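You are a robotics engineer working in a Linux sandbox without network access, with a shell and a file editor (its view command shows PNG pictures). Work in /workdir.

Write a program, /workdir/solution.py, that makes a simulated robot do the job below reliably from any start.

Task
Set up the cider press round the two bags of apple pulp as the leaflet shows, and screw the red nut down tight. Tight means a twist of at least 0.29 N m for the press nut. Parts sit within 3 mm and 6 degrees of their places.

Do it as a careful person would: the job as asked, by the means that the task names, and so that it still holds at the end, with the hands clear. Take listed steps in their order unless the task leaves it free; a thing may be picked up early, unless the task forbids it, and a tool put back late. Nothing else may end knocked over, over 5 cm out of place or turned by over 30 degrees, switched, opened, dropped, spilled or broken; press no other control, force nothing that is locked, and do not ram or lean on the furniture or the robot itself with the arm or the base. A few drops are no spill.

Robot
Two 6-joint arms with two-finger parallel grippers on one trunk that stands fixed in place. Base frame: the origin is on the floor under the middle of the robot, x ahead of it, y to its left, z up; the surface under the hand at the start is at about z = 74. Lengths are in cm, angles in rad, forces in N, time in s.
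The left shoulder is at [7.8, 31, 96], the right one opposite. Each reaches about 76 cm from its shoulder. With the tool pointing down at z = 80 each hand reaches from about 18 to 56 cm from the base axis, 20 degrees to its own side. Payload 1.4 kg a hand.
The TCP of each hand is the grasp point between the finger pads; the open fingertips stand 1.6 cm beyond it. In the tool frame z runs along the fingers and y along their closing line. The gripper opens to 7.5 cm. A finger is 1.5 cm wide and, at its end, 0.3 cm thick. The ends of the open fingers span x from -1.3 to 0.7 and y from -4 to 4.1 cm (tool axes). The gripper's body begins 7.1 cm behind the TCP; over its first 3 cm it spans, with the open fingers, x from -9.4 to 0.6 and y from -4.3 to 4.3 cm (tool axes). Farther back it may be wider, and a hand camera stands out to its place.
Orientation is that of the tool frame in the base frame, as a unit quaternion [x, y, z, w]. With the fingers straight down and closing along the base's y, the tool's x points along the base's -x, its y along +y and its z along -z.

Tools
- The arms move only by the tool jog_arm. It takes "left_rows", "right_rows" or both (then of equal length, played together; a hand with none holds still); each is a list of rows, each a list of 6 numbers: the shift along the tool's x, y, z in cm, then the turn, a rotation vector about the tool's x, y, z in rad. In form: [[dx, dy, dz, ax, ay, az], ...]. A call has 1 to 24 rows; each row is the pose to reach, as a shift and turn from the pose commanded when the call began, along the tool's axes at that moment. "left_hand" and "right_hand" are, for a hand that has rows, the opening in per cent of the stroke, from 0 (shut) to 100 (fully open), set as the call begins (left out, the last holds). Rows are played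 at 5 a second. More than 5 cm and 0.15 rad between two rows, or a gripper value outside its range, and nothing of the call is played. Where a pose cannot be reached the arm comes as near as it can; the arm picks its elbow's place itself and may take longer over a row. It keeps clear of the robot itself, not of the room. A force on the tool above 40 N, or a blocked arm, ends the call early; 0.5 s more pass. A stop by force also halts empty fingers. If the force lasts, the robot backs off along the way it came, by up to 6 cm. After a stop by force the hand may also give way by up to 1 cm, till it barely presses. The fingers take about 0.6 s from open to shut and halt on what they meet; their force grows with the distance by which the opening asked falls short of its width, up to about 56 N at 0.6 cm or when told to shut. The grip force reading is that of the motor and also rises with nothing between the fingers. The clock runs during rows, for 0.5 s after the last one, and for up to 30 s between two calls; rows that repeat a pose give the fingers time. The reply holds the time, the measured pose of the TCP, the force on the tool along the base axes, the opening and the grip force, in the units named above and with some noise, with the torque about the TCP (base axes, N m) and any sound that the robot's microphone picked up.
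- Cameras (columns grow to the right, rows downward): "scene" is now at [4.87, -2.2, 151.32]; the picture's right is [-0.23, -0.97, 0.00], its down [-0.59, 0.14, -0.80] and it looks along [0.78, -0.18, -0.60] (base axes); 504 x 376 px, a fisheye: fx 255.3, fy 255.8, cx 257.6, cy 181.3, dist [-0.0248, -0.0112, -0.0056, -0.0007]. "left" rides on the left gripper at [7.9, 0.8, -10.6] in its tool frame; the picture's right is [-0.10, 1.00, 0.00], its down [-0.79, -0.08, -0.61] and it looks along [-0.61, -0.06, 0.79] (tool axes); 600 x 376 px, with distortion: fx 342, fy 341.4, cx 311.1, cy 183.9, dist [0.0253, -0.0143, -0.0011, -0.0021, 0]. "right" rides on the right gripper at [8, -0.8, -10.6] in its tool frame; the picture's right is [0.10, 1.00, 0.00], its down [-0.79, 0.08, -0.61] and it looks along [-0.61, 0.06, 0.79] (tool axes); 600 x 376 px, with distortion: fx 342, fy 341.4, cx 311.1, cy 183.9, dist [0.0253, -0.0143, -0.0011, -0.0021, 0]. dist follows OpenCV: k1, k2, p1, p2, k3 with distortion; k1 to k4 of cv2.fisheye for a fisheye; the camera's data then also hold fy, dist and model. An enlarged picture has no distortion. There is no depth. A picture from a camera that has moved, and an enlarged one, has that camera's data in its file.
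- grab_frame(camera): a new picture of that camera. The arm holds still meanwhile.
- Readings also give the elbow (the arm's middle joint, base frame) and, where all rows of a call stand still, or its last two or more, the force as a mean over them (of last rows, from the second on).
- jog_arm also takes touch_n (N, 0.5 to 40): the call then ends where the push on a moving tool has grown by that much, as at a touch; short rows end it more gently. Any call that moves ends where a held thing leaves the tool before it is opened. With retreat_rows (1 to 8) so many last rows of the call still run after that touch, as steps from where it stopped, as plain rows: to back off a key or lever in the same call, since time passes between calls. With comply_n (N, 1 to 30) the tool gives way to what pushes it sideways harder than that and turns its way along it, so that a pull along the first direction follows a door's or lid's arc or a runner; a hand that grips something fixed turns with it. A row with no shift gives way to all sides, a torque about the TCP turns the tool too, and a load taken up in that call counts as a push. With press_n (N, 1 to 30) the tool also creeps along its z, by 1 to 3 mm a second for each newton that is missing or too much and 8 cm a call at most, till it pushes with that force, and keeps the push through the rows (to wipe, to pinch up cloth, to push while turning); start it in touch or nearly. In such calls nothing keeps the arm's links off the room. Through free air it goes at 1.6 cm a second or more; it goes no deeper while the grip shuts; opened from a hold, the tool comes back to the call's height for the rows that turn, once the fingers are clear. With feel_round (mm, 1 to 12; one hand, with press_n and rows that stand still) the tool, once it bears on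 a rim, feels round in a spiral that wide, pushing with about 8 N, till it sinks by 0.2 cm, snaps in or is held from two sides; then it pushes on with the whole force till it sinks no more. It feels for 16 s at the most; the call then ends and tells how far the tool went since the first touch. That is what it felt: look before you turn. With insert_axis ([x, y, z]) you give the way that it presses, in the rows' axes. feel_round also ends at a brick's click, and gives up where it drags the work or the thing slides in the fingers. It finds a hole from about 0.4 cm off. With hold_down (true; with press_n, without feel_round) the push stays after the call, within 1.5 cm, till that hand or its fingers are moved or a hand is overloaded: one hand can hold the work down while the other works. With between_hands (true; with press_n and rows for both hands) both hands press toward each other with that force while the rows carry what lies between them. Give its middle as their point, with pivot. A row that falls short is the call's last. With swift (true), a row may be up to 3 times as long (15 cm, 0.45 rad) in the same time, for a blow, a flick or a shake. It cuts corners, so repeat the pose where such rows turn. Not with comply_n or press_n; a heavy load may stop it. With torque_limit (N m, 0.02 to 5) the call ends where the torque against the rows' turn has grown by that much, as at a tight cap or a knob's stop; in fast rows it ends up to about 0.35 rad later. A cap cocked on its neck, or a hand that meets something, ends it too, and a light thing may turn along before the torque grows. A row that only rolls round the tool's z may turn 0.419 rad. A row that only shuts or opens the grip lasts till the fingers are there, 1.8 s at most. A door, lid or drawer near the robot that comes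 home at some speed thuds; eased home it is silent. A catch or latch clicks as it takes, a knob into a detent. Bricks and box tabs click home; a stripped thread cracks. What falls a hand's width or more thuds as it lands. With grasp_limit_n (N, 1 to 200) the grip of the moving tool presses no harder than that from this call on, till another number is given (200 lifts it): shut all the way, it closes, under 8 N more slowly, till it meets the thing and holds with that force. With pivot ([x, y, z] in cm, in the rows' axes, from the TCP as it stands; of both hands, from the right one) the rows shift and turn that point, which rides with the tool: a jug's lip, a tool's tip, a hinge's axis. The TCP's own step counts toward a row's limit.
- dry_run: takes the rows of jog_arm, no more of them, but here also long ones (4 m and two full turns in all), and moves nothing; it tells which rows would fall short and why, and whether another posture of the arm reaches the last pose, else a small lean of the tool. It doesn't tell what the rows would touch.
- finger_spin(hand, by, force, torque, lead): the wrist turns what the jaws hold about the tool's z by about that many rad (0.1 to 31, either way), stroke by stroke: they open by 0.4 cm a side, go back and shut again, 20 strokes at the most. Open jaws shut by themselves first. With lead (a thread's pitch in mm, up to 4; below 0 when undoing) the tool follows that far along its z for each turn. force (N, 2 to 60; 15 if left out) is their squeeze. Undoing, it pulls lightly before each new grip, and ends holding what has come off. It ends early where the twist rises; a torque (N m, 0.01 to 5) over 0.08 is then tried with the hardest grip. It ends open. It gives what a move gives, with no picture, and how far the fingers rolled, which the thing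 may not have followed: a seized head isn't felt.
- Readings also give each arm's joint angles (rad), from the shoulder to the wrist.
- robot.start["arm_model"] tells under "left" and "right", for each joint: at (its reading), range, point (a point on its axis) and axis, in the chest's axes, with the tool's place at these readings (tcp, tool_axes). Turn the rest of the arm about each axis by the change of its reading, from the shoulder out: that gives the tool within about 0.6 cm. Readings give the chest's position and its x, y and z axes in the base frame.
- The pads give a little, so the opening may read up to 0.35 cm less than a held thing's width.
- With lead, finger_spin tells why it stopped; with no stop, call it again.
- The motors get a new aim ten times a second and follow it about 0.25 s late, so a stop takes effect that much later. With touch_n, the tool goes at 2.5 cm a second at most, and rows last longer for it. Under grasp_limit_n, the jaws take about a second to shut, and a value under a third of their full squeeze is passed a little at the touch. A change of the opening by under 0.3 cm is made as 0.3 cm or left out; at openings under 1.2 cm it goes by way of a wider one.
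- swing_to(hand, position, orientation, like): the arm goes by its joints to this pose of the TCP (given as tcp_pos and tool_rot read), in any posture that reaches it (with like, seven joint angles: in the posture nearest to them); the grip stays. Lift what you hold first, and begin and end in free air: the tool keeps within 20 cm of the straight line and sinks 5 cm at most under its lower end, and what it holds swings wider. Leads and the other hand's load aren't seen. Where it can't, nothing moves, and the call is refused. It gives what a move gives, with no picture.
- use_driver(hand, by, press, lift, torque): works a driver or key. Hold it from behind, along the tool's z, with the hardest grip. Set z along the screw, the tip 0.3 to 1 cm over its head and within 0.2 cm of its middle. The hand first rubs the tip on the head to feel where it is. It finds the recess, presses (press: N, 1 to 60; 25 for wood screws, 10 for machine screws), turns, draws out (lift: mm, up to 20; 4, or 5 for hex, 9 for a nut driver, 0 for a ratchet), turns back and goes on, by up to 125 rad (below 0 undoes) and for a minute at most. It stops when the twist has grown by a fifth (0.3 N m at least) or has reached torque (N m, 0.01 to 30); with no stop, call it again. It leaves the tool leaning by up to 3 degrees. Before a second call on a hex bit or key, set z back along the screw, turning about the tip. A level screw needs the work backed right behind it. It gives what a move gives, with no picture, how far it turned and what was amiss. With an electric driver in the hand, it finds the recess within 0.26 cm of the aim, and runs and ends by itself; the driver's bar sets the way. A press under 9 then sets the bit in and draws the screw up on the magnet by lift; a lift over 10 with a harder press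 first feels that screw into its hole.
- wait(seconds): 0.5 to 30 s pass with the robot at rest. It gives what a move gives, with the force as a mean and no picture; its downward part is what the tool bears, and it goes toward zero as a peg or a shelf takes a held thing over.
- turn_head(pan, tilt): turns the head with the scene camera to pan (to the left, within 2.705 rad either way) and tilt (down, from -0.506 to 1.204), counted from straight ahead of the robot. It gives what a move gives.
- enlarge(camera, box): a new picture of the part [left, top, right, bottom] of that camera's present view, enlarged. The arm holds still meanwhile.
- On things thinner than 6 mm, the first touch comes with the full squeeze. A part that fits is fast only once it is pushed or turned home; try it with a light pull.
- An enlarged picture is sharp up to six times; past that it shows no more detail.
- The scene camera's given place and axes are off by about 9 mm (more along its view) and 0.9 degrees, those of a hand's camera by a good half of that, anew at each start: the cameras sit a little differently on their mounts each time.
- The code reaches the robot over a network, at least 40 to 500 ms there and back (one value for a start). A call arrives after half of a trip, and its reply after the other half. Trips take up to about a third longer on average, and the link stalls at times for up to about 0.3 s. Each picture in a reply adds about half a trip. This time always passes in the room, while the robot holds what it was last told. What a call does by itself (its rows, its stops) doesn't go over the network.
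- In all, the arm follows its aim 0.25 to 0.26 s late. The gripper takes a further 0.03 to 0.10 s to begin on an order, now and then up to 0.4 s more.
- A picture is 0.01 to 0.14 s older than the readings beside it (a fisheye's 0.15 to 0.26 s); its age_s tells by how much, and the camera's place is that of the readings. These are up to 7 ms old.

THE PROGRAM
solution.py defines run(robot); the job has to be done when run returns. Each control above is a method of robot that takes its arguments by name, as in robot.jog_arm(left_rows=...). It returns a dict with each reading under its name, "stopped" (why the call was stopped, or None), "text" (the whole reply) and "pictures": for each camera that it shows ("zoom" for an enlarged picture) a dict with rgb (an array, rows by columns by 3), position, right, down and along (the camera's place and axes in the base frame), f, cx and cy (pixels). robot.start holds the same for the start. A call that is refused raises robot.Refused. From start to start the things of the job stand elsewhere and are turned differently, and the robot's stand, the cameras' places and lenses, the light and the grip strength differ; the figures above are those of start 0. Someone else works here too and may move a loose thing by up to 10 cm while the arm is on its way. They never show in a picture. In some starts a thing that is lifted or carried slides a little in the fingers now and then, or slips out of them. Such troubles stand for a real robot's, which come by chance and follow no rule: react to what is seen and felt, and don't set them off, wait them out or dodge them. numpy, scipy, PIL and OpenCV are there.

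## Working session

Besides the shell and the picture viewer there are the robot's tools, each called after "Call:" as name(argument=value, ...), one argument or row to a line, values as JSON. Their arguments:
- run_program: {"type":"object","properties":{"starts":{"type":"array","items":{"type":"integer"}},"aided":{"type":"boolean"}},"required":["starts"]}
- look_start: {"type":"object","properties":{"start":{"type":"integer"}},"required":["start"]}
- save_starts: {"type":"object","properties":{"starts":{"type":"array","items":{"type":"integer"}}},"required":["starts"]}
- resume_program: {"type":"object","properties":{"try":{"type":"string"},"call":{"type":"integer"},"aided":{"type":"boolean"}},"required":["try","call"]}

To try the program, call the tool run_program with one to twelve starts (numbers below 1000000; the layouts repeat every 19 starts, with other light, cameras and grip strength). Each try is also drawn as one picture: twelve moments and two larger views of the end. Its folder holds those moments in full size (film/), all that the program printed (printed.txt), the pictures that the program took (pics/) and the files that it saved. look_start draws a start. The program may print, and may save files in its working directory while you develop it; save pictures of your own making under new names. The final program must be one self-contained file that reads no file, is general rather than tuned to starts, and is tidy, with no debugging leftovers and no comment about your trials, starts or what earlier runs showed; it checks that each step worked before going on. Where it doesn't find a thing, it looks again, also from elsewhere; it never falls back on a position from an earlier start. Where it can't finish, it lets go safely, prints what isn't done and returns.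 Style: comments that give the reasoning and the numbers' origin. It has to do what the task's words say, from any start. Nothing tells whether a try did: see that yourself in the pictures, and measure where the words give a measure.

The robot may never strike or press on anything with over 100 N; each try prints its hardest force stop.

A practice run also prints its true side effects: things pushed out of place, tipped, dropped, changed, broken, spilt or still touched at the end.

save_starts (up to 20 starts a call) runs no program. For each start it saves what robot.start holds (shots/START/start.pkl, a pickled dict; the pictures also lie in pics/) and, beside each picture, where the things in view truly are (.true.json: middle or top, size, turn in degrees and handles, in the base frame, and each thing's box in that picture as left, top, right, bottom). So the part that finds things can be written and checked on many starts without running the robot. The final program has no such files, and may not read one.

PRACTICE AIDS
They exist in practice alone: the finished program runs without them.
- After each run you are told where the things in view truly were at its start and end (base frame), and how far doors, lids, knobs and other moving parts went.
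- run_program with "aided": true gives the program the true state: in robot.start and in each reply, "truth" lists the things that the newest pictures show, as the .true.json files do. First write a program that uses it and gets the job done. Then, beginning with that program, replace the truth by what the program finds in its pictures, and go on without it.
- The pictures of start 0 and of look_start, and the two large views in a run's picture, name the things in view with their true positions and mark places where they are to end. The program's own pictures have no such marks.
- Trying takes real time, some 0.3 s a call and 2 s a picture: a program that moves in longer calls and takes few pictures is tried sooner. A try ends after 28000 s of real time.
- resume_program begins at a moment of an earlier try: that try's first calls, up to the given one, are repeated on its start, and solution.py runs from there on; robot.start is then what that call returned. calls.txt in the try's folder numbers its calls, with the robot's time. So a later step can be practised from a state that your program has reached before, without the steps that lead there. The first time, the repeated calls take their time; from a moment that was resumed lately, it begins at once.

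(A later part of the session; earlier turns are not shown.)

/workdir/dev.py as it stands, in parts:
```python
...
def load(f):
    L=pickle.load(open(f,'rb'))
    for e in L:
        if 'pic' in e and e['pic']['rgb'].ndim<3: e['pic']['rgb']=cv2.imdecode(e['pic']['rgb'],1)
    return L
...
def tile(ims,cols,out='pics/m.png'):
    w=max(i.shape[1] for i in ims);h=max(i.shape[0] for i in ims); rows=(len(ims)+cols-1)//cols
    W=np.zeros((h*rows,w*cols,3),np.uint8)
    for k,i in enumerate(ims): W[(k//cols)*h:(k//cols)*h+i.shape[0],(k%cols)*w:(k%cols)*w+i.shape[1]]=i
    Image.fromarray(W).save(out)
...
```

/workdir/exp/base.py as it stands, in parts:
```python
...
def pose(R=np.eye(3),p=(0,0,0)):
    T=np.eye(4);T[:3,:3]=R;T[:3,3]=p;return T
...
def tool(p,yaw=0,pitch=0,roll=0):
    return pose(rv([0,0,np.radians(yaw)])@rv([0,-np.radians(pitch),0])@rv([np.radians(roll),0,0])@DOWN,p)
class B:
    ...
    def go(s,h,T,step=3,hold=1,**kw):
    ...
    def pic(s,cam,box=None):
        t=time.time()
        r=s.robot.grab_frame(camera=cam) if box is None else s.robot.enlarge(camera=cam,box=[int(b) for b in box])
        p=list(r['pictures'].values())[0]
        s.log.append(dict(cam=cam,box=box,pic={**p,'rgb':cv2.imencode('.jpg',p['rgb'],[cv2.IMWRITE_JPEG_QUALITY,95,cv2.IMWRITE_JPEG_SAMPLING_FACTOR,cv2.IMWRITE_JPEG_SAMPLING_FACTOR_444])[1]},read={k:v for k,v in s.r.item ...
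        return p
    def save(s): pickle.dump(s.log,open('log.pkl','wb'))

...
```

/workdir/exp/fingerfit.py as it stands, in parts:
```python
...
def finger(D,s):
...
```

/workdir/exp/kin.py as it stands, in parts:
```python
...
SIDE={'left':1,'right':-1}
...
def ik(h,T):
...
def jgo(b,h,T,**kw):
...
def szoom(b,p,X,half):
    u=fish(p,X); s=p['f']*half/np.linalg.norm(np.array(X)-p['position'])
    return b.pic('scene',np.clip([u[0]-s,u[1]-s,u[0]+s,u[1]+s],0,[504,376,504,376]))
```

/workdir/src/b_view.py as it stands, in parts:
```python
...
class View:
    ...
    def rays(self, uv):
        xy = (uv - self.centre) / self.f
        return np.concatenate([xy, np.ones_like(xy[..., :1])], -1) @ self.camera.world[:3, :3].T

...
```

```bash
cd /workdir; cat exp/base.py exp/kin.py exp/e4.py exp/allfit.py exp/fingerfit.py tab.py
```

```text
import time, pickle, cv2
import numpy as np
from scipy.spatial.transform import Rotation as Rot
np.set_printoptions(precision=3,suppress=True,linewidth=170)
def pose(R=np.eye(3),p=(0,0,0)):
    T=np.eye(4);T[:3,:3]=R;T[:3,3]=p;return T
def rv(v): return Rot.from_rotvec(v).as_matrix()
def logR(R): return Rot.from_matrix(R).as_rotvec()
DOWN=np.diag([-1.,1,-1])
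def meas(r,h): return pose(Rot.from_quat(r[h+'_tool_rot']).as_matrix(),r[h+'_tcp_pos'])
def tool(p,yaw=0,pitch=0,roll=0):
    return pose(rv([0,0,np.radians(yaw)])@rv([0,-np.radians(pitch),0])@rv([np.radians(roll),0,0])@DOWN,p)
class B:
    def __init__(s,robot):
        s.robot=robot; s.r=robot.start; s.cmd={h:meas(robot.start,h) for h in('left','right')}; s.log=[]
    def go(s,h,T,step=3,hold=1,**kw):
        D=np.linalg.inv(s.cmd[h])@T
        v=np.r_[D[:3,3],logR(D[:3,:3])]
        n=max(1,int(np.ceil(max(np.linalg.norm(v[:3])/step,np.linalg.norm(v[3:])/0.14))))
        if n+hold>24:
            s.go(h,s.cmd[h]@pose(rv(v[3:]/2),v[:3]/2),step,0,**kw); return s.go(h,T,step,hold,**kw)
        rows=[(v*(i+1)/n).tolist() for i in range(n)]+[v.tolist()]*hold
        t=time.time()
        s.r=s.robot.jog_arm(**{h+'_rows':rows},**kw)
        s.cmd[h]=T.copy()
        s.rep(h,time.time()-t)
        return s.r
    def rep(s,h,dt=0):
        M=meas(s.r,h);T=s.cmd[h]
        if getattr(s,'quiet',0) and np.linalg.norm(M[:3,3]-T[:3,3])<0.8 and not s.r['stopped']: return
        print('%s t=%.1f real %.1f cmd'%(h[0],s.r['clock'],dt),T[:3,3],'err',M[:3,3]-T[:3,3],np.degrees(logR(M[:3,:3]@T[:3,:3].T)).round(1),'F',s.r[h+'_force'],s.r[h+'_gripper_width'],s.r['stopped'],list(s.r.get('pictures',{})))
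    def swing(s,h,T,**kw):
        t=time.time()
        s.r=s.robot.swing_to(hand=h,position=T[:3,3].tolist(),orientation=Rot.from_matrix(T[:3,:3]).as_quat().tolist(),**kw)
        s.cmd[h]=T.copy(); s.rep(h,time.time()-t); return s.r
    def pic(s,cam,box=None):
        t=time.time()
        r=s.robot.grab_frame(camera=cam) if box is None else s.robot.enlarge(camera=cam,box=[int(b) for b in box])
        p=list(r['pictures'].values())[0]
        s.log.append(dict(cam=cam,box=box,pic={**p,'rgb':cv2.imencode('.jpg',p['rgb'],[cv2.IMWRITE_JPEG_QUALITY,95,cv2.IMWRITE_JPEG_SAMPLING_FACTOR,cv2.IMWRITE_JPEG_SAMPLING_FACTOR_444])[1]},read={k:v for k,v in s.r.items() if k not in('pictures','arm_model')},truth=r.get('truth'),cmd={h:T.copy() for h,T in s.cmd.items()},text=r['text']))
        return p
    def save(s): pickle.dump(s.log,open('log.pkl','wb'))

def load(f):
    L=pickle.load(open(f,'rb'))
    for e in L:
        if e['pic']['rgb'].ndim<3: e['pic']['rgb']=cv2.imdecode(e['pic']['rgb'],1)
    return L
UPPER,FORE,WRIST,BEND=26.4,25.22,7.4,0.2403
WP=np.array([-4.4,0,-16.62])
SIDE={'left':1,'right':-1}
LIM=np.array([[-2.58,3.02],[-1.536,2.059],[0.035,3.054],[-1.536,1.536],[0.035,3.107],[-2.059,2.059]])
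def fk(h,q):
    s=SIDE[h]; R1=rv([0,0,-s*q[0]]); th=q[1]+q[2]+q[3]
    d=lambda a: np.array([np.sin(a),0,np.cos(a)])
    W=np.array([6,30*s,96.])+R1@(np.array([2.,0,0])+UPPER*d(q[1])+FORE*d(q[1]+q[2]-BEND)+WRIST*d(th))
    R=R1@rv([0,th-np.pi,0])@rv([s*(q[4]-np.pi/2),0,0])@DOWN@rv([0,0,-s*q[5]])
    return pose(R,W-R@WP)
def ik(h,T):
    s=SIDE[h]; T=np.asarray(T); R=T[...,:3,:3]
    W=T[...,:3,3]+R@WP-np.array([6,30*s,96.])
    az=np.arctan2(W[...,1],W[...,0]); c,n=np.cos(az),np.sin(az)
    loc=lambda v:(c*v[...,0]+n*v[...,1],-n*v[...,0]+c*v[...,1],v[...,2])
    zx,zy,zz=loc(R[...,2]); th=np.arctan2(zx,zz)%(2*np.pi)
    a6=np.arcsin(np.clip(zy,-1,1))
    fx,fz=-np.cos(th),np.sin(th)
    xx,xy,xz=loc(R[...,0]); yx,yy,yz=loc(R[...,1])
    a7=np.arctan2(fx*yx+fz*yz,-(fx*xx+fz*xz))
    r=np.hypot(W[...,0],W[...,1])-2-WRIST*np.sin(th); z=W[...,2]-WRIST*np.cos(th)
    ce=(r*r+z*z-UPPER**2-FORE**2)/(2*UPPER*FORE); e=np.arccos(np.clip(ce,-1,1))
    q2=np.arctan2(r,z)-np.arctan2(FORE*np.sin(e),UPPER+FORE*np.cos(e))
    q=np.stack([-s*az,q2,e+BEND,th-q2-e-BEND,np.pi/2+s*a6,-s*a7],-1)
    m=np.minimum(q-LIM[:,0],LIM[:,1]-q).min(-1)
    return q,np.where(ce<1,np.minimum(m,e),1-ce)
def jq(r,h): return np.array(r[h+'_joint angles'])[[0,1,3,4,5,6]]
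def jgo(b,h,T,**kw):
    q0=ik(h,b.cmd[h])[0]; q1=ik(h,T)[0]
    n=1
    while True:
        P=[fk(h,q0+(q1-q0)*i/n) for i in range(n+1)]
        if all(np.linalg.norm(A[:3,3]-C[:3,3])<4 and np.linalg.norm(logR(A[:3,:3].T@C[:3,:3]))<0.125 for A,C in zip(P,P[1:])): break
        n+=1
    P=P[1:]+[P[-1]]
    while P:
        C,P=P[:14],P[14:]
        D=[np.linalg.inv(b.cmd[h])@X for X in C]
        b.r=b.robot.jog_arm(**{h+'_rows':[np.r_[X[:3,3],logR(X[:3,:3])].tolist() for X in D]},**kw)
        b.cmd[h]=C[-1]
    b.rep(h)
def fish(p,X):
    v=np.array([p['right'],p['down'],p['along']])@(np.array(X)-p['position'])
    r=np.hypot(v[0],v[1]); t=np.arctan2(r,v[2]); k=p['dist']
    td=t*(1+k[0]*t**2+k[1]*t**4+k[2]*t**6+k[3]*t**8)
    return np.array([p['cx']+p['f']*td*v[0]/r,p['cy']+p['fy']*td*v[1]/r])
def szoom(b,p,X,half):
    u=fish(p,X); s=p['f']*half/np.linalg.norm(np.array(X)-p['position'])
    return b.pic('scene',np.clip([u[0]-s,u[1]-s,u[0]+s,u[1]+s],0,[504,376,504,376]))
def run(robot):
    b=B(robot); b.quiet=1
    park={h:tool([22,47*s,100],45*s) for h,s in SIDE.items()}
    for h in SIDE: jgo(b,h,park[h])
    robot.turn_head(pan=0,tilt=1.0)
    sp=b.pic('scene')
    szoom(b,sp,[48,0,76],48)
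    for x,half in ((32,22),(63,22)):
        for y in (-37,0,37): szoom(b,sp,[x,y,77],half)
    tr=robot.start['truth']; tr=tr['things'] if isinstance(tr,dict) else tr
    for t in tr:
        if t['name']=='pulp bag' and t['centre'][0]<41:
            for yaw in (-80,0,80):
                T=tool(np.r_[t['centre'][:2],90],yaw,5)@pose(p=[-3,0,0])
                if ik('left',T)[1]>0.05 and T[0,3]>28:
                    jgo(b,'left',pose(p=[0,0,8])@T); b.go('left',T); b.pic('left'); b.go('left',pose(p=[0,0,8])@T)
    b.save()
src=open('exp/fingerfit.py').read().split("if __name__")[0]; exec(src)
F,CAMS=pickle.load(open('data/finger.pkl','rb')); FS=fbuild(F)
D=dict(rim=4.4,rin=10.9,floor=2.6,wt=4.1,wi=6.4,wo=8.0,ww=0.2,wli=1.7,wlo=1.7,d0=6.9,d1=8.1,dw=0.3,dt=4.1,sr=0.7,stop=0.5,sch=0.4,tabw=2.0,taby=13.2,tabz=4.3,spz=3.2,spr=0.8,spy=12.8,rout=11.2,top=19.7,
 hin=6.9,hout=8.45,hh=1.8,hfl=0.3,bR=6.25,bd=0.85,bh=1.4,kw=0.8,k0=2.2,k1=5.2,kh=3.4,cl=5.2,cw=2.0,ch=2.4,cb=0.8,wr=1.9,wb=0.8,wh=1.0,nr=1.7,nb=0.75,nh=3.2,gr=0.6,gl=5.0,gz=2.3,
 sw=1.75,st=0.6,sh=9.0,srad=0.12,pw=1.2,pl=4.3,ph=3.0,aR=5.8,ad=1.0,ah=6.5,arad=0.6)
D.update(pickle.load(open('data/all.pkl','rb'))[0]); D.update(ww=0.25,wt=4.55,dt=4.6,dw=0.33,rim=4.9,aR=5.8,ad=1.0,ah=6.5,arad=0.8,floor=2.8)
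def pan(D):
    s=Shape(0.4); g=type('G',(),D)
    s.cylinder(g.rout,g.floor,g.rim,bore=g.rin,rims=()); s.arc(g.rout,g.rim,1); s.arc(g.rin,g.rim,1,-1); s.arc(g.rin-0.01,g.floor,1,-1)
    s.cylinder(11.0,2,g.floor-0.01,rims=())
    s.shade=1
    for k in range(10):
        F=flat(yaw=rad(36*k))
        s.box((-g.wli,g.wi-g.ww/2,g.floor),(g.wli,g.wi+g.ww/2,g.wt),frame=F,edges=None)
        s.box((-g.wlo,g.wo-g.ww/2,g.floor),(g.wlo,g.wo+g.ww/2,g.wt),frame=F,edges=None)
        for l,y in((g.wli,g.wi),(g.wlo,g.wo)):
            for sg in(-1,1): s.line((-l,y+sg*g.ww/2,g.wt),(l,y+sg*g.ww/2,g.wt),EZ,sg*EY,frame=F)
        s.box((-g.dw,g.d0,g.floor),(g.dw,g.d1,g.dt),frame=flat(yaw=rad(36*k+18)),edges='top')
    s.shade=0
    s.cylinder(g.sr,g.floor,g.top-g.sch,rims=(-1,)); s.cylinder(g.stop,g.top-g.sch,g.top,rims=(1,))
    s.box((-g.tabw,11.1,g.tabz-0.4),(g.tabw,g.taby,g.tabz),edges='top')
    s.cylinder(g.spr,11.2,g.spy,frame=pose(rot(np.pi/2*EX),(0,0,g.spz)),rims=(1,))
    return s.finish(21)
def build(D):
    g=type('G',(),D); S={'pan':pan(D)}
    h=Shape(0.4).cylinder(g.hout,g.hh-g.hfl,g.hh,bore=g.hin,rims=()).cylinder(g.hout,0,g.hh,bore=8.1,rims=()); h.arc(g.hout,g.hh,1); h.arc(g.hin,g.hh,1,-1); h.arc(g.hin,g.hh-g.hfl,-1,-1); h.arc(g.hout,0,-1); h.sides(g.hout,0,g.hh); S['hoop']=h.finish(9)
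    S['board']=Shape().segment(g.bR,g.bd,0,g.bh).box((-g.kw,g.k0,g.bh),(g.kw,g.k1,g.kh),0.08).finish(8)
    S['cross']=Shape().box((-g.cl,-g.cw,0),(g.cl,g.cw,g.ch),bore=g.cb).finish(7)
    S['washer']=Shape(0.2).cylinder(g.wr,0,g.wh,bore=g.wb).finish(3)
    n=Shape(0.2).cylinder(g.nr,0,g.nh,bore=g.nb)
    for s in(1,-1): n.cylinder(g.gr,1.6,g.gl,radius=0.2,frame=pose(rot(s*np.pi/2*EY),(0,0,g.gz)),rims=(1,))
    S['nut']=n.finish(6.5)
    S['stave']=Shape().box((-g.sw,-g.st,0),(g.sw,g.st,g.sh),g.srad).finish(9.5)
    S['block']=Shape().box((-g.pw,-g.pl,0),(g.pw,g.pl,g.ph),0.08).finish(6)
    S['bag']=Shape().segment(g.aR,g.ad,0,g.ah,g.arad,False).finish(9)
    return S
PLANAR=lambda a,b:spread([a,a,0],[0,0,b])[:,[0,1,5]]
def scene(n,S):
    B=[]
    def add(k,T): B.append(Node(T,None,S[k],k))
    for t in truth(n):
        x,y=t['centre'][:2]; z=t['foot_top_z'][0]; a=rad(t['yaw']); T=flat(x,y,z,a)
        if t['name']=='press pan': add('pan',T@shift(y=-0.2))
        if t['name']=='oak stave': add('stave',T)
        if t['name']=='pulp bag': add('bag',T@shift(y=-3.4))
        if t['name']=='half board': add('board',T@shift(y=-3.55)); add('board',T@shift(-13,-3.55))
        if t['name']=='press block': add('block',T); add('block',T@shift(0,-10.5))
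        if t['name']=='basket hoop': add('hoop',T); add('washer',T@shift(-1,3)); add('nut',T@shift(0,-2)); add('cross',T@flat(-13,1,0,np.pi/2))
    return B
if __name__=='__main__':
    S=build(D); items=[];priors={};means={}; info=[]
    for ci,n in enumerate((4,9)):
        L=load(f'runs/007_start{n}/log.pkl'); B=scene(n,S)
        cam=Node(camera_pose(L[1]['pic'])); priors[cam]=spread(1,1); means[cam]=cam.T.copy()
        V=[View(e['pic'],cam) for e in L[1:10]]
        sure=[b for b in B if b.kind in('pan','stave','hoop')]
        for pr in(spread(0.6,0.6),spread(0.2,0.2)): search([Outline(v,b,B) for v in V[:3] for b in sure],cam,pr)
        refine([Outline(v,b,B) for v in V for b in sure],{cam:priors[cam]},means)
        for b in B:
            if b.kind not in('pan','stave','hoop'):
                for pr in(PLANAR(1.0,8),PLANAR(.3,3)): search([Outline(v,b,B) for v in V],b,pr)
            priors[b]=PLANAR(0.03,0.3) if b.kind in('stave','hoop') else PLANAR(0.5,5); means[b]=b.T.copy()
        if n==4: print([(b.kind,b.T[:2,3]) for b in B if b.kind not in('stave',)])
        items+=[(v,B,B) for v in V]
        for k,e in enumerate(L[11:79]):
            h=e['cam']; hand=Node(meas(e['read'],h)); c=Node(CAMS[2*ci+(h=='right')],hand); v=View(e['pic'],c); G=rig(F,hand,7.5,FS)
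            m=hand.T.copy()
            for pr in(spread(0.7,3),spread(0.3,1.0)): search([Outline(v,b,B+G) for b in B],hand,pr)
            o=[Outline(v,b,B+G) for b in B]; refine(o,{hand:spread(1,3)}); a=agreement(o)
            if a[0]>0.5: items.append((v,B,B+G)); priors[hand]=spread(1,3); means[hand]=m; info.append((n,h,k,e['read'],e['cmd'][h],hand,v))
            else: print('bad',n,k,a)
    fixed=('sh','wli','wlo','sch','top','hh','ph','hout')
    outs=bundle(items,priors,D,[k for k in D if k not in fixed],build,means,(4,3,2,1.5,1.2,1,1))
    pickle.dump((D,[(n,h,k,r,c,hd.T,agreement([o for o in outs if o.view is v])) for n,h,k,r,c,hd,v in info]),open('data/all.pkl','wb'))
    tile([draw(items[i][0],outs,1.3) for i in (3,4,5,6,7,8)],3)
for f in ('src/a_geom.py','src/b_view.py','dev.py','exp/ba.py'): exec(open(f).read())
ZS=[1.6,0.4,-1.1,-2.6,-4.1,-5.3]
F={}
for i,(a,b,c,d) in enumerate(zip([-0.35,-1.4,-2.9,-4.5,-6.6,-9.3],[0,0,0.02,0.08,0.15,0.2],[0.2,0.4,0.7,1.15,1.75,2.25],[0,0,0.02,0.08,0.15,0.2])):
    F.update({f'xf{i}':a,f'yi{i}':b,f'yo{i}':c,f'yn{i}':d,f'xn{i}':0.65})
F.update(zt=1.6)
def finger(D,s):
    sh=Shape(0.15); Z=[D['zt']]+ZS[1:]
    far=[np.array([D[f'xf{i}'],s*D[f'yi{i}'],z]) for i,z in enumerate(Z)]
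    nin=[np.array([D[f'xn{i}'],s*D[f'yn{i}'],z]) for i,z in enumerate(Z)]
    out=[np.array([D[f'xn{i}'],s*D[f'yo{i}'],z]) for i,z in enumerate(Z)]
    for i in range(5):
        sh.hull([p for j in (i,i+1) for p in (far[j],nin[j],out[j],[far[j][0],out[j][1],Z[j]])])
        t=unit(far[i+1]-far[i]); sh.line(far[i],far[i+1],-s*EY,unit(np.cross(EY,t)*np.sign(np.cross(EY,t)[2])))
        sh.line(nin[i],nin[i+1],-s*EY,EX,crease=False)
        t=unit(out[i+1]-out[i]); m=np.cross(EX,t); sh.line(out[i],out[i+1],unit(m*np.sign(m[1]*s)),EX,crease=False)
    sh.line(far[0],nin[0],-s*EY,EZ); sh.line(nin[0],out[0],EX,EZ)
    sh.hull([p for z in(-5.3,-7.1) for p in itertools.product((-9.4,0.65),(s*0.2,s*2.4),(z,))])
    return sh.finish(13)
def fbuild(D): return {'f1':finger(D,1),'f-1':finger(D,-1)}
PALM=Shape().box((-9.4,-4.3,-8.7),(0.7,4.3,-6.2),edges=None).finish(14)
def rig(D,hand,w,S=None):
    S=S or fbuild(D)
    return [Node(shift(y=s*w/2),hand,S[f'f{s}'],f'f{s}') for s in (1,-1)]+[Node(np.eye(4),hand,PALM,'palm')]
if __name__=='__main__':
    items=[];priors={};means={};S=fbuild(F);cams=[]
    def add(h,es):
        hand=Node(np.eye(4)); cam=Node(inv(meas(es[0][1],h))@camera_pose(es[0][0]),hand); means[cam]=cam.T.copy(); priors[cam]=spread(0.45,0.3)
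        its=[(View(p,cam),rig(F,hand,r[h+'_gripper_width'],S)) for p,r in es]
        for pr in (spread(0.5,0.3),spread(0.3,0.3),spread(0.1,0.3)): search([Outline(v,b,bs) for v,bs in its for b in bs[:2]],cam,pr)
        for v,bs in its: items.append((v,bs[:2],bs))
        cams.append((h,cam))
    for n in (4,9):
        L=load(f'runs/007_start{n}/log.pkl')
        for h,i in (('left',-19),('right',-14)): add(h,[(e['pic'],e['read']) for e in L[i:i+3]+L[(11 if h=='left' else 45):][:6]])
    for n in range(19):
        s=pickle.load(open(f'shots/{n}/start.pkl','rb'))
        for h in('left','right'): add(h,[(s['pictures'][h],s)])
    outs=bundle(items,priors,F,list(F),fbuild,means,(6,4,3,2,2,1.5,1.2,1,1),0.1)
    E=np.array([np.r_[c.T[:3,3]-means[c][:3,3],np.degrees(to_row(inv(means[c])@c.T)[3:])] for h,c in cams])
    print(E[:4]);print(E.mean(0),E.std(0)); print(np.array([agreement([o for o in outs if o.view.camera is c])[0] for h,c in cams]).round(2))
    print(means[cams[0][1]],means[cams[1][1]],means[cams[2][1]][:3,3],means[cams[3][1]][:3,3])
    pickle.dump((F,[c.T for h,c in cams[:4]]),open('data/finger.pkl','wb'))
    tile([draw(items[i][0],outs,1.6) for i in (0,12,13,45)],2)
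import json,pickle
for i in range(19):
    seen={}
    for c in ('scene','left','right'):
        d=json.load(open(f'shots/{i}/pics/000_{c}.true.json'))
        for t in d['things']:
            seen[(t['name'],tuple(t['centre']))]=t
    s=pickle.load(open(f'shots/{i}/start.pkl','rb'))
    print('==',i,s['chest position'],s['chest axes'][0],s['left_tcp_pos'],s['right_tcp_pos'])
    by={}
    for (n,c),t in seen.items(): by.setdefault(n,[]).append(t)
    for n,l in sorted(by.items()):
        if i in(3,) : print('  ',n,l[0]['size'],l[0]['foot_top_z'],{k:v for k,v in l[0].items() if k not in('name','centre','size','yaw','tilt','foot_top_z','box')})
        if i in (2,3,4) or n in('oak stave','pulp bag','press pan'): print('  ',n,' '.join('(%g,%g,%g)'%(*t['centre'][:2],t['yaw'])+('T' if t['foot_top_z'][0]<74.2 else '') for t in l))
```

View /workdir/start0/pics/000_scene.png

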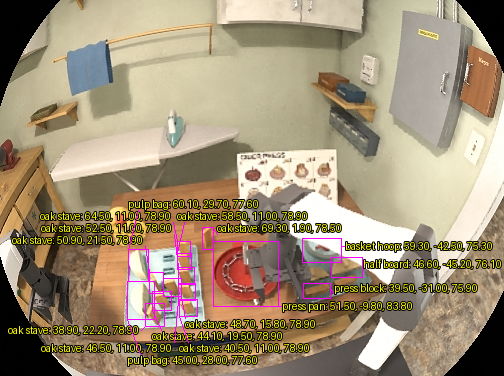

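```bash
cd /workdir; python tab.py | grep -v "^   [a-z ]* \[" | head -90; cat > /tmp/v.py <<'E'
for f in ('src/a_geom.py','src/b_view.py','dev.py'): exec(open(f).read())
L=load('runs/008_start13/log.pkl')
tile([L[i]['pic']['rgb'] for i in (7,6,5,4,3,2)],3)
for i in range(8): print(L[i]['box'],L[i]['pic']['f'],L[i]['pic']['cx'],L[i]['pic']['cy'],L[i]['pic']['rgb'].shape)
E
python /tmp/v.py
```

```text
== 0 [-0.01, 0.01, 96.0] [1.0, 0.0004, 0.0] [27.57, 44.48, 98.58] [30.17, -14.0, 98.86]
   oak stave (48.7,15.8,-80) (38.9,22.2,156) (50.9,21.5,-156) (44.1,19.5,100) (69.3,1.9,-50)T (40.5,11,-90) (46.5,11,-90) (52.5,11,-90) (58.5,11,-90) (64.5,11,-90)
   press pan (51.5,-9.8,-87)T
   pulp bag (60.1,29.7,14) (45,28,0)
== 1 [0.01, 0.0, 95.99] [1.0, 0.0004, 0.0] [24.83, 48.24, 102.12] [26.44, -7.14, 98.86]
   oak stave (48.9,32.1,-158) (38.1,27.7,122) (44.7,27.5,109) (53.3,27.2,-92) (59.3,27,-92) (35,20.8,-92) (43.4,18.5,-104) (38.7,22.6,-133) (53,20.2,-92) (55.7,22.1,85)
   press pan (47.8,-0.2,-89)T
   pulp bag (55.1,37.1,-2) (38.5,39.7,-169)
== 2 [-0.01, -0.01, 96.0] [1.0, 0.0, 0.0] [29.44, 40.89, 98.62] [29.57, -25.94, 101.77]
   basket hoop (44.3,-47.5,-90)
   half board (31.6,-50.2,-90)
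   oak stave (23.1,12,67) (31.5,13,-90) (37.5,13,-90) (40.8,14.5,-117) (55.4,-3.7,66)T (25.5,6,-90) (28.9,3.6,58) (40.7,3.6,81) (43.5,6,-90) (47.6,3.7,118)
   press block (24.5,-36,0)
   press pan (38.1,-14,-94)T
   pulp bag (45,23,0) (31.4,23.1,-55)
== 3 [-0.01, -0.01, 95.99] [1.0, 0.0004, 0.0] [25.05, 47.85, 98.63] [27.45, -44.72, 100.74]
   basket hoop (59.3,-32.5,-90)
   half board (46.6,-35.2,-90)
   oak stave (44.4,25.4,-15) (40.6,37.7,47) (38.1,30.6,68) (58.5,28,-90) (64.5,28,-90) (43.5,20.2,-91) (46.5,21,-90) (54.8,20.8,110) (49.5,19.5,-70) (71,15.3,-177)T
   press block (39.5,-21,0)
   press pan (56.7,0,-94)T
   pulp bag (61.5,34.4,174) (51.3,41.7,-5)
== 4 [-0.01, -0.0, 95.98] [1.0, 0.0, 0.0] [31.16, 11.86, 98.91] [30.98, -12.24, 98.91]
   basket hoop (44.3,-37.5,-90)
   half board (31.6,-40.2,-90)
   oak stave (35.2,34,-93) (22.2,20.7,83) (34.1,29.3,-163) (42.2,19.9,8) (46.7,22.7,-99) (25.5,16,-90) (33.4,18.6,135) (37.5,16,-90) (43.5,16,-90) (55.6,6.5,25)T
   press block (24.5,-26,0)
   press pan (37,-4.5,-90)T
   pulp bag (44.7,35.4,-30) (25,32.4,76)
== 5 [0.01, 0.01, 96.0] [1.0, 0.0, 0.0] [26.76, 45.37, 98.75] [28.94, -16.69, 101.88]
   oak stave (38.6,19.8,-98) (42.5,15.9,67) (52,23,3) (46.9,35.9,177)T (67.6,15.1,73) (40.5,11,-90) (46.5,11,-90) (52.5,11,-90) (49.9,13.8,93) (64.5,11,-90)
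   press pan (57,-8.4,88)T
   pulp bag (61.8,27.6,-53) (45,28,0)
== 6 [0.0, 0.01, 96.0] [1.0, 0.0004, 0.0] [31.92, 23.31, 98.89] [26.82, -4.81, 98.89]
   oak stave (31.5,37.2,155) (42.8,39.3,-100) (41.9,51.4,-111)T (38.8,38.7,13) (52.7,32.2,-91) (28.6,25.5,-91) (34.6,25.4,-91) (40.6,25.3,-91) (44,26.8,-114) (63.7,19,93)T
   press pan (42.9,4.4,-92)T
   pulp bag (49.7,41.5,64) (30,44.5,169)
== 7 [0.01, 0.01, 96.01] [1.0, 0.0004, 0.0] [28.81, 42.21, 98.68] [31.48, -23.92, 98.9]
   oak stave (50.1,30.4,-176)T (41.5,13,-90) (50.2,13.6,-81) (53.5,13,-90) (66.1,-2.8,-91)T (32.8,5.5,131) (41.5,6,-90) (46.9,9.4,-175) (53.5,6,-90) (62.4,12.6,-71)
   press pan (46,-14.5,-88)T
   pulp bag (55,23,0) (42,23.7,0)
== 8 [-0.01, 0.01, 95.99] [1.0, 0.0, 0.0] [28.29, 18.07, 102.43] [26.39, -7.38, 98.87]
   oak stave (24.8,30.4,176) (40.8,31,72) (41.9,41.4,8) (34.4,28.5,107) (46.5,25.2,-88) (25.2,20.4,-91) (31.2,20.2,-91) (37.2,20.1,-91) (43.2,19.9,-91) (62.2,13.1,-37)T
   press pan (39.7,-0.9,-90)T
   pulp bag (51.1,37.4,-82) (28.1,37.6,36)
== 9 [0.0, -0.02, 95.99] [1.0, 0.0004, 0.0] [26.09, 47.0, 102.22] [29.66, -15.29, 98.89]
   oak stave (43.6,24.2,-101) (40.5,24.5,-91) (52.3,28.8,-7) (52.5,24.3,-91) (56.1,21.5,104) (34.4,17.5,-91) (40.4,17.5,-91) (46.4,17.4,-91) (52.4,17.3,-91) (67,11.3,6)T
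   press pan (46.6,-3.3,-86)T
   pulp bag (54.1,34.3,-1) (36,32.1,1)
== 10 [-0.02, 0.01, 95.99] [1.0, 0.0, 0.0] [26.32, 45.82, 98.69] [31.21, -11.87, 98.89]
   oak stave (42.3,26.4,153) (30.3,31,-86)T (47.5,23,-90) (53.5,23,-90) (56.2,23.5,-93) (50.5,13.9,74) (39.2,19.2,167) (46.4,13.1,156) (53.5,16,-90) (61.5,13.1,-164)
   press pan (53.2,-6,-90)T
   pulp bag (53.4,32.8,99) (40,33,0)
== 11 [-0.01, 0.01, 96.0] [1.0, 0.0, 0.0] [27.53, 44.47, 98.66] [33.55, -20.8, 98.88]
   oak stave (31.8,27.2,-28) (48.6,19.7,-134) (36.5,15.7,96) (37.3,24.5,120) (71.7,6.1,124)T (30.8,9.2,87) (48.5,12.1,-95) (45.3,11.6,-89) (51.3,11.7,-89) (57.3,11.7,-89)
   press pan (46.4,-10.6,-87)T
   pulp bag (54.9,30,-51) (43.2,29,-90)
== 12 [0.01, -0.0, 96.03] [1.0, 0.0004, 0.0] [27.23, 44.48, 98.61] [30.56, -13.36, 98.87]
   oak stave (22.4,15.4,105) (39.8,16.8,-78) (28.2,18.9,67) (39.6,33.2,176) (54.6,1.2,49)T (40.5,11.9,-85) (31.5,11,-90) (37.5,11,-90) (43.5,11,-90) (44.8,14.9,173)
   press pan (36.4,-11,-90)T
   pulp bag (49.1,28.5,-144) (26.9,27.8,16)
== 13 [-0.0, -0.0, 95.99] [1.0, 0.0, 0.0] [28.85, 42.63, 98.56] [27.2, -19.4, 102.98]
   oak stave (44.2,18.3,-123) (48.6,17.1,-55) (51.9,14.8,-90) (37.4,19.1,-83) (76.8,1.7,57)T (39.9,7.8,-90) (45.9,7.8,-90) (49.7,7.2,106) (57.9,7.8,-90) (61.5,8.7,69)
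   press pan (51.7,-15.6,-94)T
   pulp bag (59.4,24.8,0) (44.4,24.7,0)
== 14 [-0.02, -0.01, 96.01] [1.0, 0.0004, 0.0] [29.31, 16.14, 102.57] [26.69, -6.0, 98.87]
   oak stave (40.6,36.5,-72) (25.7,33.9,140) (32.1,33.6,0) (38.1,32.3,-8) (49.5,28,-90) (25.5,21,-90) (40,22.6,91) (35.8,14.7,137)T (43.5,21,-90) (55.2,12,-170)T
   press pan (39,1,-90)T
   pulp bag (49.3,38.1,-61) (29.9,39.6,4)
== 15 [0.01, 0.0, 95.97] [1.0, 0.0004, 0.0] [31.38, 11.46, 99.04] [28.78, -17.02, 98.97]
   oak stave (33,35.5,160)T (31.5,18,-90) (35.6,20.2,-108) (43.4,22.1,124) (49.5,18,-90) (25.5,11,-90) (40,13.9,114) (35.6,14.6,151) (43.5,11,-90) (52.7,14.6,-91)
   press pan (42.1,-7.8,86)T
   pulp bag (45,28,0) (30,28,0)
== 16 [0.0, -0.01, 96.0] [1.0, 0.0, 0.0] [34.11, 26.89, 98.88] [26.67, -6.17, 101.14]
   oak stave (23.2,35.6,37) (29,51.1,-11)T (36.7,48.1,-179) (38.2,37.9,174) (49.5,33,-90) (25.5,26,-90) (31.5,26,-90) (37.5,26,-90) (35.9,20.2,150)T (52.7,26.1,-90)
   press pan (40.6,4.7,-87)T
   pulp bag (50.9,43.3,-96) (30,43,0)
== 17 [-0.0, -0.01, 95.98] [1.0, 0.0, 0.0] [30.19, 14.12, 102.83] [30.82, -12.57, 98.95]
   oak stave (45.8,30.2,-19) (35.8,23.5,-91) (44.7,25.8,-126) (36.6,33.6,38) (53.8,23.3,-91) (29.7,16.6,-91) (35.7,16.5,-91) (43.9,15.6,97) (47.7,16.4,-91) (65,11.1,13)T
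   press pan (40.3,-2.2,-94)T
   pulp bag (52,36.1,171) (28.5,34.7,73)
== 18 [0.01, -0.01, 95.99] [1.0, 0.0, 0.0] [26.09, 7.88, 98.9] [27.17, -19.39, 103.31]
   oak stave (20.4,22.3,59) (26.5,18,-90) (29.9,20,-70) (37.2,22.7,160) (44.5,18,-90) (20.5,11,-90) (26.5,11,-90) (23.6,12.2,98) (38.5,11,-90) (46.9,13.3,-30)
   press pan (32.2,-8.6,-88)T
   pulp bag (40,28,0) (25,28,0)
None 255.3 257.6 181.3 (376, 504, 3)
[113.5    40.683 401.673 328.856] 332.6 253.3 245.4 (504, 504, 3)
[306.153 159.069 437.84  290.755] 657.0 -126.6 96.6 (504, 504, 3)
[184.515 155.312 330.666 301.462] 782.8 254.1 87.1 (504, 504, 3)
[ 77.337 159.094 209.023 290.78 ] 649.2 629.4 97.8 (504, 504, 3)
[297.949  93.845 410.099 205.995] 878.6 -137.3 390.0 (504, 504, 3)
[197.24   87.868 317.927 208.554] 998.0 254.5 396.3 (504, 504, 3)
[105.065  93.863 217.216 206.013] 883.5 645.9 388.7 (504, 504, 3)
```

View /workdir/pics/m.png

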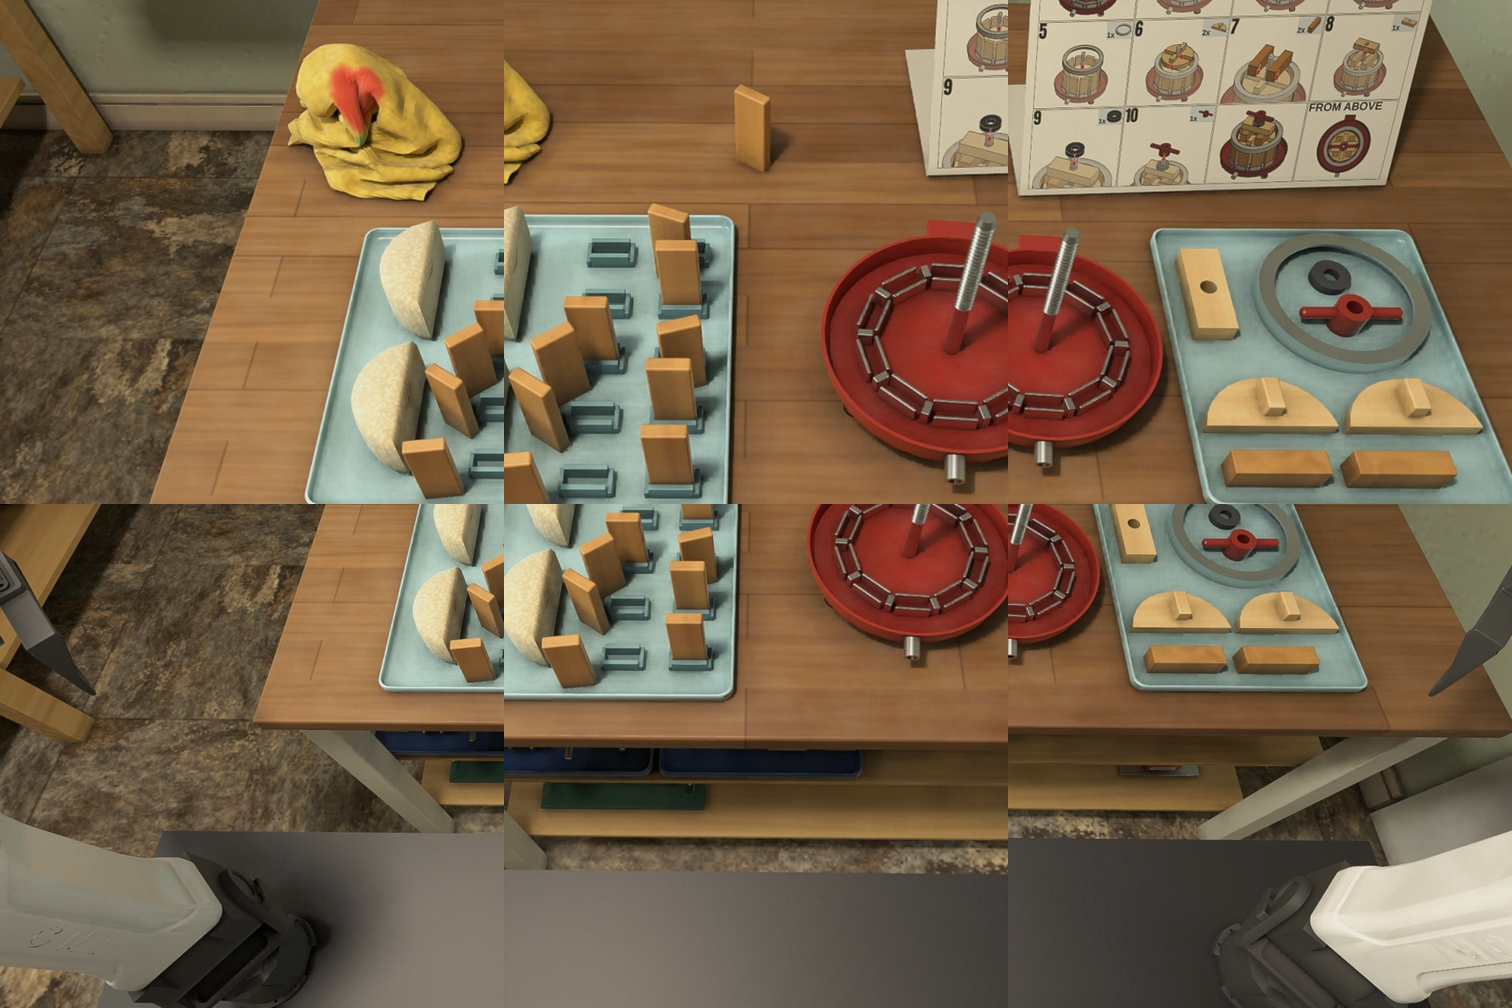

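```bash
cd /workdir; cat exp/ba.py; cat > /tmp/v.py <<'E'
for f in ('src/a_geom.py','src/b_view.py','dev.py'): exec(open(f).read())
ims=[]
for n in (1,2,6,16,18):
    L=load(f'runs/008_start{n}/log.pkl'); print(n,len(L))
    ims+=[e['pic']['rgb'] for e in L[8:]]
tile(ims[:9],3)
import pickle
print({k:round(v,2) for k,v in pickle.load(open('data/all.pkl','rb'))[0].items()})
print({k:round(v,2) for k,v in pickle.load(open('data/finger.pkl','rb'))[0].items()})
E
python /tmp/v.py
```

```text
def bundle(items,priors,D,free,build,means,windows=(3,2,2,1.5,1.2,1,1),dsig=0.3):
    """items: (view, bodies, blockers). build(D) -> {kind: shape}"""
    D0=dict(D); nodes=list(priors); off={}; n=len(free)
    for k in nodes: off[k]=n; n+=priors[k].shape[1]
    bodies={b for v,bs,bl in items for b in list(bs)+list(bl)}
    for w in windows:
        S=build(D)
        for b in bodies:
            if b.kind in S: b.shape=S[b.kind]
        Sd=[build({**D,k:D[k]+1e-4}) for k in free]
        H=np.eye(n); g=np.zeros(n)
        for i,k in enumerate(free): H[i,i]=1/dsig**2; g[i]=(D0[k]-D[k])/dsig**2
        for k in nodes: g[off[k]:off[k]+priors[k].shape[1]]=-np.linalg.pinv(priors[k])@to_row(inv(means[k])@k.T)
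        outs=[]
        for v,bs,bl in items:
            for b in bs:
                o=Outline(v,b,bl)
                if not len(o.index): continue
                outs.append(o); r,wt=o.match(w); wt=wt/(1+(r/(0.7*w))**2)**2
                J=np.zeros((len(r),n)); uv=o.uv.copy(); nr=o.normals.copy()
                for k in nodes:
                    if b.rides_on(k)!=v.camera.rides_on(k): J[:,off[k]:off[k]+priors[k].shape[1]]=dot(np.swapaxes(o.motion(k)@priors[k],1,2),nr[:,None])
                base=b.shape
                for i,s in enumerate(Sd):
                    if b.kind in s and s[b.kind].edges.shape==base.edges.shape and not np.array_equal(s[b.kind].edges,base.edges):
                        b.shape=s[b.kind]; o.update(); J[:,i]=(dot(o.uv-uv,nr)/1e-4).clip(-300,300)
                b.shape=base; o.update()
                c=np.nonzero(np.abs(J).sum(0))[0]; Jc=J[:,c]
                H[np.ix_(c,c)]+=Jc.T@(Jc*wt[:,None]); g[c]+=Jc.T@(r*wt)
        x=np.linalg.solve(H,g)
        for i,k in enumerate(free): D[k]+=x[i]
        for k in nodes: k.T=k.T@from_row(priors[k]@x[off[k]:off[k]+priors[k].shape[1]])
    sd=np.sqrt(np.diag(np.linalg.inv(H)))
    print(' '.join('%s=%.3f(%.0f)'%(k,D[k],sd[i]*1000) for i,k in enumerate(free)))
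    for o in outs: o.update()
    return outs
def meas(r,h): return pose(Rotation.from_quat(r[h+'_tool_rot']).as_matrix(),r[h+'_tcp_pos'])
1 11
2 11
6 11
16 11
18 11
{'rim': np.float64(5.09), 'rin': np.float64(10.89), 'floor': np.float64(2.88), 'wt': np.float64(4.82), 'wi': np.float64(6.32), 'wo': np.float64(7.92), 'ww': np.float64(0.42), 'wli': np.float64(1.7), 'wlo': np.float64(1.7), 'd0': np.float64(6.83), 'd1': np.float64(8.16), 'dw': np.float64(0.37), 'dt': np.float64(4.84), 'sr': np.float64(0.71), 'stop': np.float64(0.56), 'sch': np.float64(0.4), 'tabw': np.float64(2.23), 'taby': np.float64(13.05), 'tabz': np.float64(4.89), 'spz': np.float64(3.94), 'spr': np.float64(0.64), 'spy': np.float64(13.02), 'rout': np.float64(11.23), 'top': 19.7, 'hin': np.float64(6.89), 'hout': 8.45, 'hh': 1.8, 'hfl': np.float64(0.3), 'bR': np.float64(6.26), 'bd': np.float64(0.9), 'bh': np.float64(1.52), 'kw': np.float64(0.81), 'k0': np.float64(1.85), 'k1': np.float64(5.27), 'kh': np.float64(3.27), 'cl': np.float64(5.19), 'cw': np.float64(2.02), 'ch': np.float64(2.16), 'cb': np.float64(0.78), 'wr': np.float64(1.98), 'wb': np.float64(0.78), 'wh': np.float64(0.93), 'nr': np.float64(1.66), 'nb': np.float64(0.76), 'nh': np.float64(2.76), 'gr': np.float64(0.54), 'gl': np.float64(4.95), 'gz': np.float64(1.9), 'sw': np.float64(1.72), 'st': np.float64(0.6), 'sh': 9.0, 'srad': np.float64(0.16), 'pw': np.float64(1.19), 'pl': np.float64(4.28), 'ph': 3.0, 'aR': np.float64(5.61), 'ad': np.float64(0.74), 'ah': np.float64(6.68), 'arad': np.float64(0.73)}
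{'xf0': np.float64(-0.44), 'yi0': np.float64(-0.0), 'yo0': np.float64(0.27), 'yn0': np.float64(0.0), 'xn0': np.float64(0.6), 'xf1': np.float64(-1.54), 'yi1': np.float64(-0.0), 'yo1': np.float64(0.48), 'yn1': np.float64(-0.0), 'xn1': np.float64(0.61), 'xf2': np.float64(-2.91), 'yi2': np.float64(0.08), 'yo2': np.float64(0.74), 'yn2': np.float64(0.03), 'xn2': np.float64(0.61), 'xf3': np.float64(-4.25), 'yi3': np.float64(0.17), 'yo3': np.float64(1.35), 'yn3': np.float64(0.05), 'xn3': np.float64(0.63), 'xf4': np.float64(-6.45), 'yi4': np.float64(0.44), 'yo4': np.float64(2.01), 'yn4': np.float64(0.13), 'xn4': np.float64(0.61), 'xf5': np.float64(-9.3), 'yi5': np.float64(0.2), 'yo5': np.float64(2.29), 'yn5': np.float64(0.22), 'xn5': np.float64(0.78), 'zt': np.float64(1.59)}
```

View /workdir/pics/m.png

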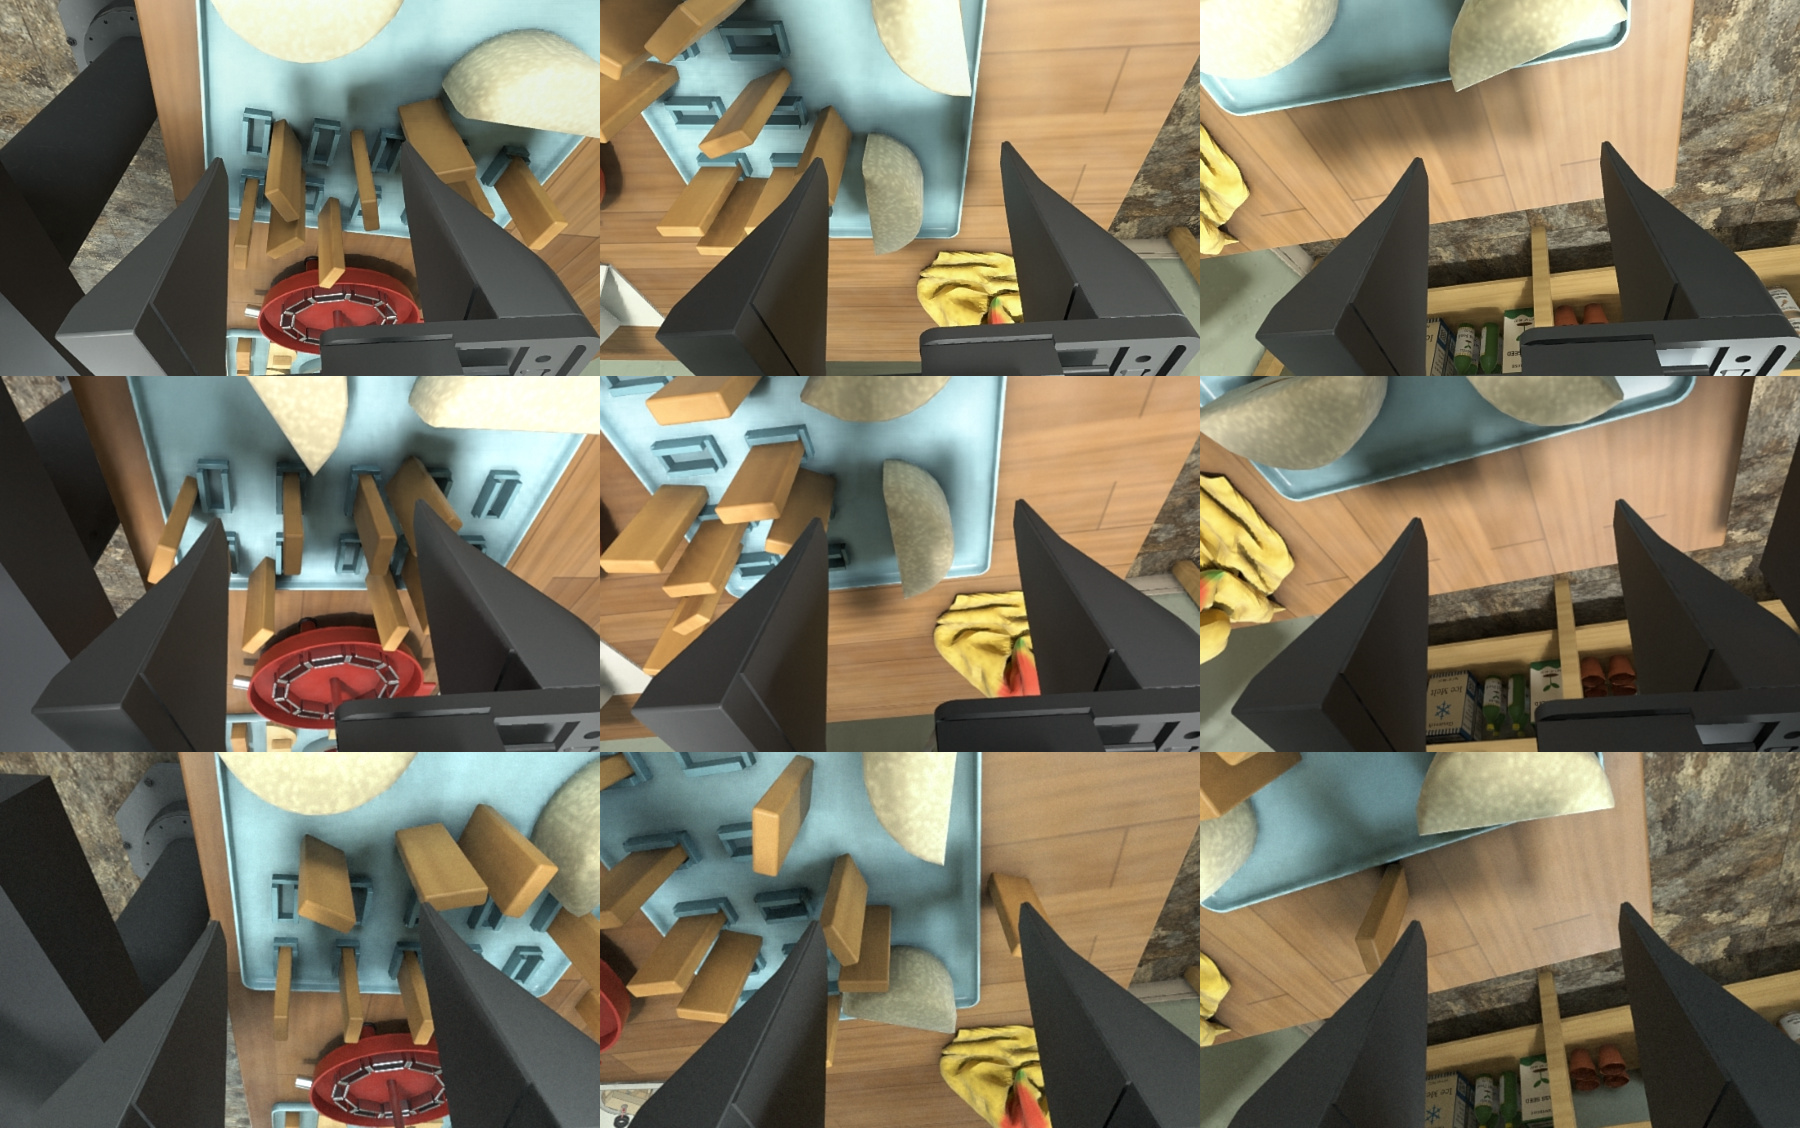

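```bash
cd /workdir; cat > exp/e5.py <<'E'
def fisheye_pixels(picture, rays):
    r = np.hypot(rays[..., 0], rays[..., 1])
    angle = np.arctan2(r, rays[..., 2])
    bent = angle * np.polyval(np.r_[picture["dist"][::-1], 1], angle ** 2)
    return rays[..., :2] * (bent / np.maximum(r, 1e-9))[..., None] * [picture["f"], picture["fy"]] + [picture["cx"], picture["cy"]]
def window_box(picture,low,high):
    a,b=np.meshgrid(*np.linspace(low,high,5).T)
    uv=fisheye_pixels(picture,np.dstack([a,b,np.ones_like(a)]))
    return [uv[:,0,0].max(),uv[0,:,1].max(),uv[:,-1,0].min(),uv[-1,:,1].min()]
def run(robot):
    b=B(robot); b.quiet=1
    park={h:tool([22,47*s,100],45*s) for h,s in SIDE.items()}
    for h in SIDE: jgo(b,h,park[h])
    robot.turn_head(pan=0,tilt=1.0)
    sp=b.pic('scene')
    for y in (-0.2,0.22):
        for x in (-0.6,-0.2,0.2,0.6):
            b.pic('scene',window_box(sp,[x-0.225,y-0.225],[x+0.225,y+0.225]))
    b.pic('left'); b.pic('right')
    tr=robot.start['truth']; tr=tr['things'] if isinstance(tr,dict) else tr
    for t in tr:
        if t['name']=='pulp bag':
            szoom(b,sp,t['centre'],9)
    for t in tr:
        if t['name']=='pulp bag' and t['centre'][0]>48:
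            for yaw,pitch in ((0,10),(-30,10),(0,35)):
                T=tool(np.r_[t['centre'][:2],80],yaw,pitch)@pose(p=[6,0,-4]); T[2,3]=89
                if ik('left',T)[1]>0.05 and T[0,3]>28:
                    jgo(b,'left',pose(p=[0,0,5])@T if ik('left',pose(p=[0,0,5])@T)[1]>0.05 else T); b.go('left',T); b.pic('left')
    b.save()
E
cat exp/base.py exp/kin.py exp/e5.py > solution.py
```

```text
(no output)
```

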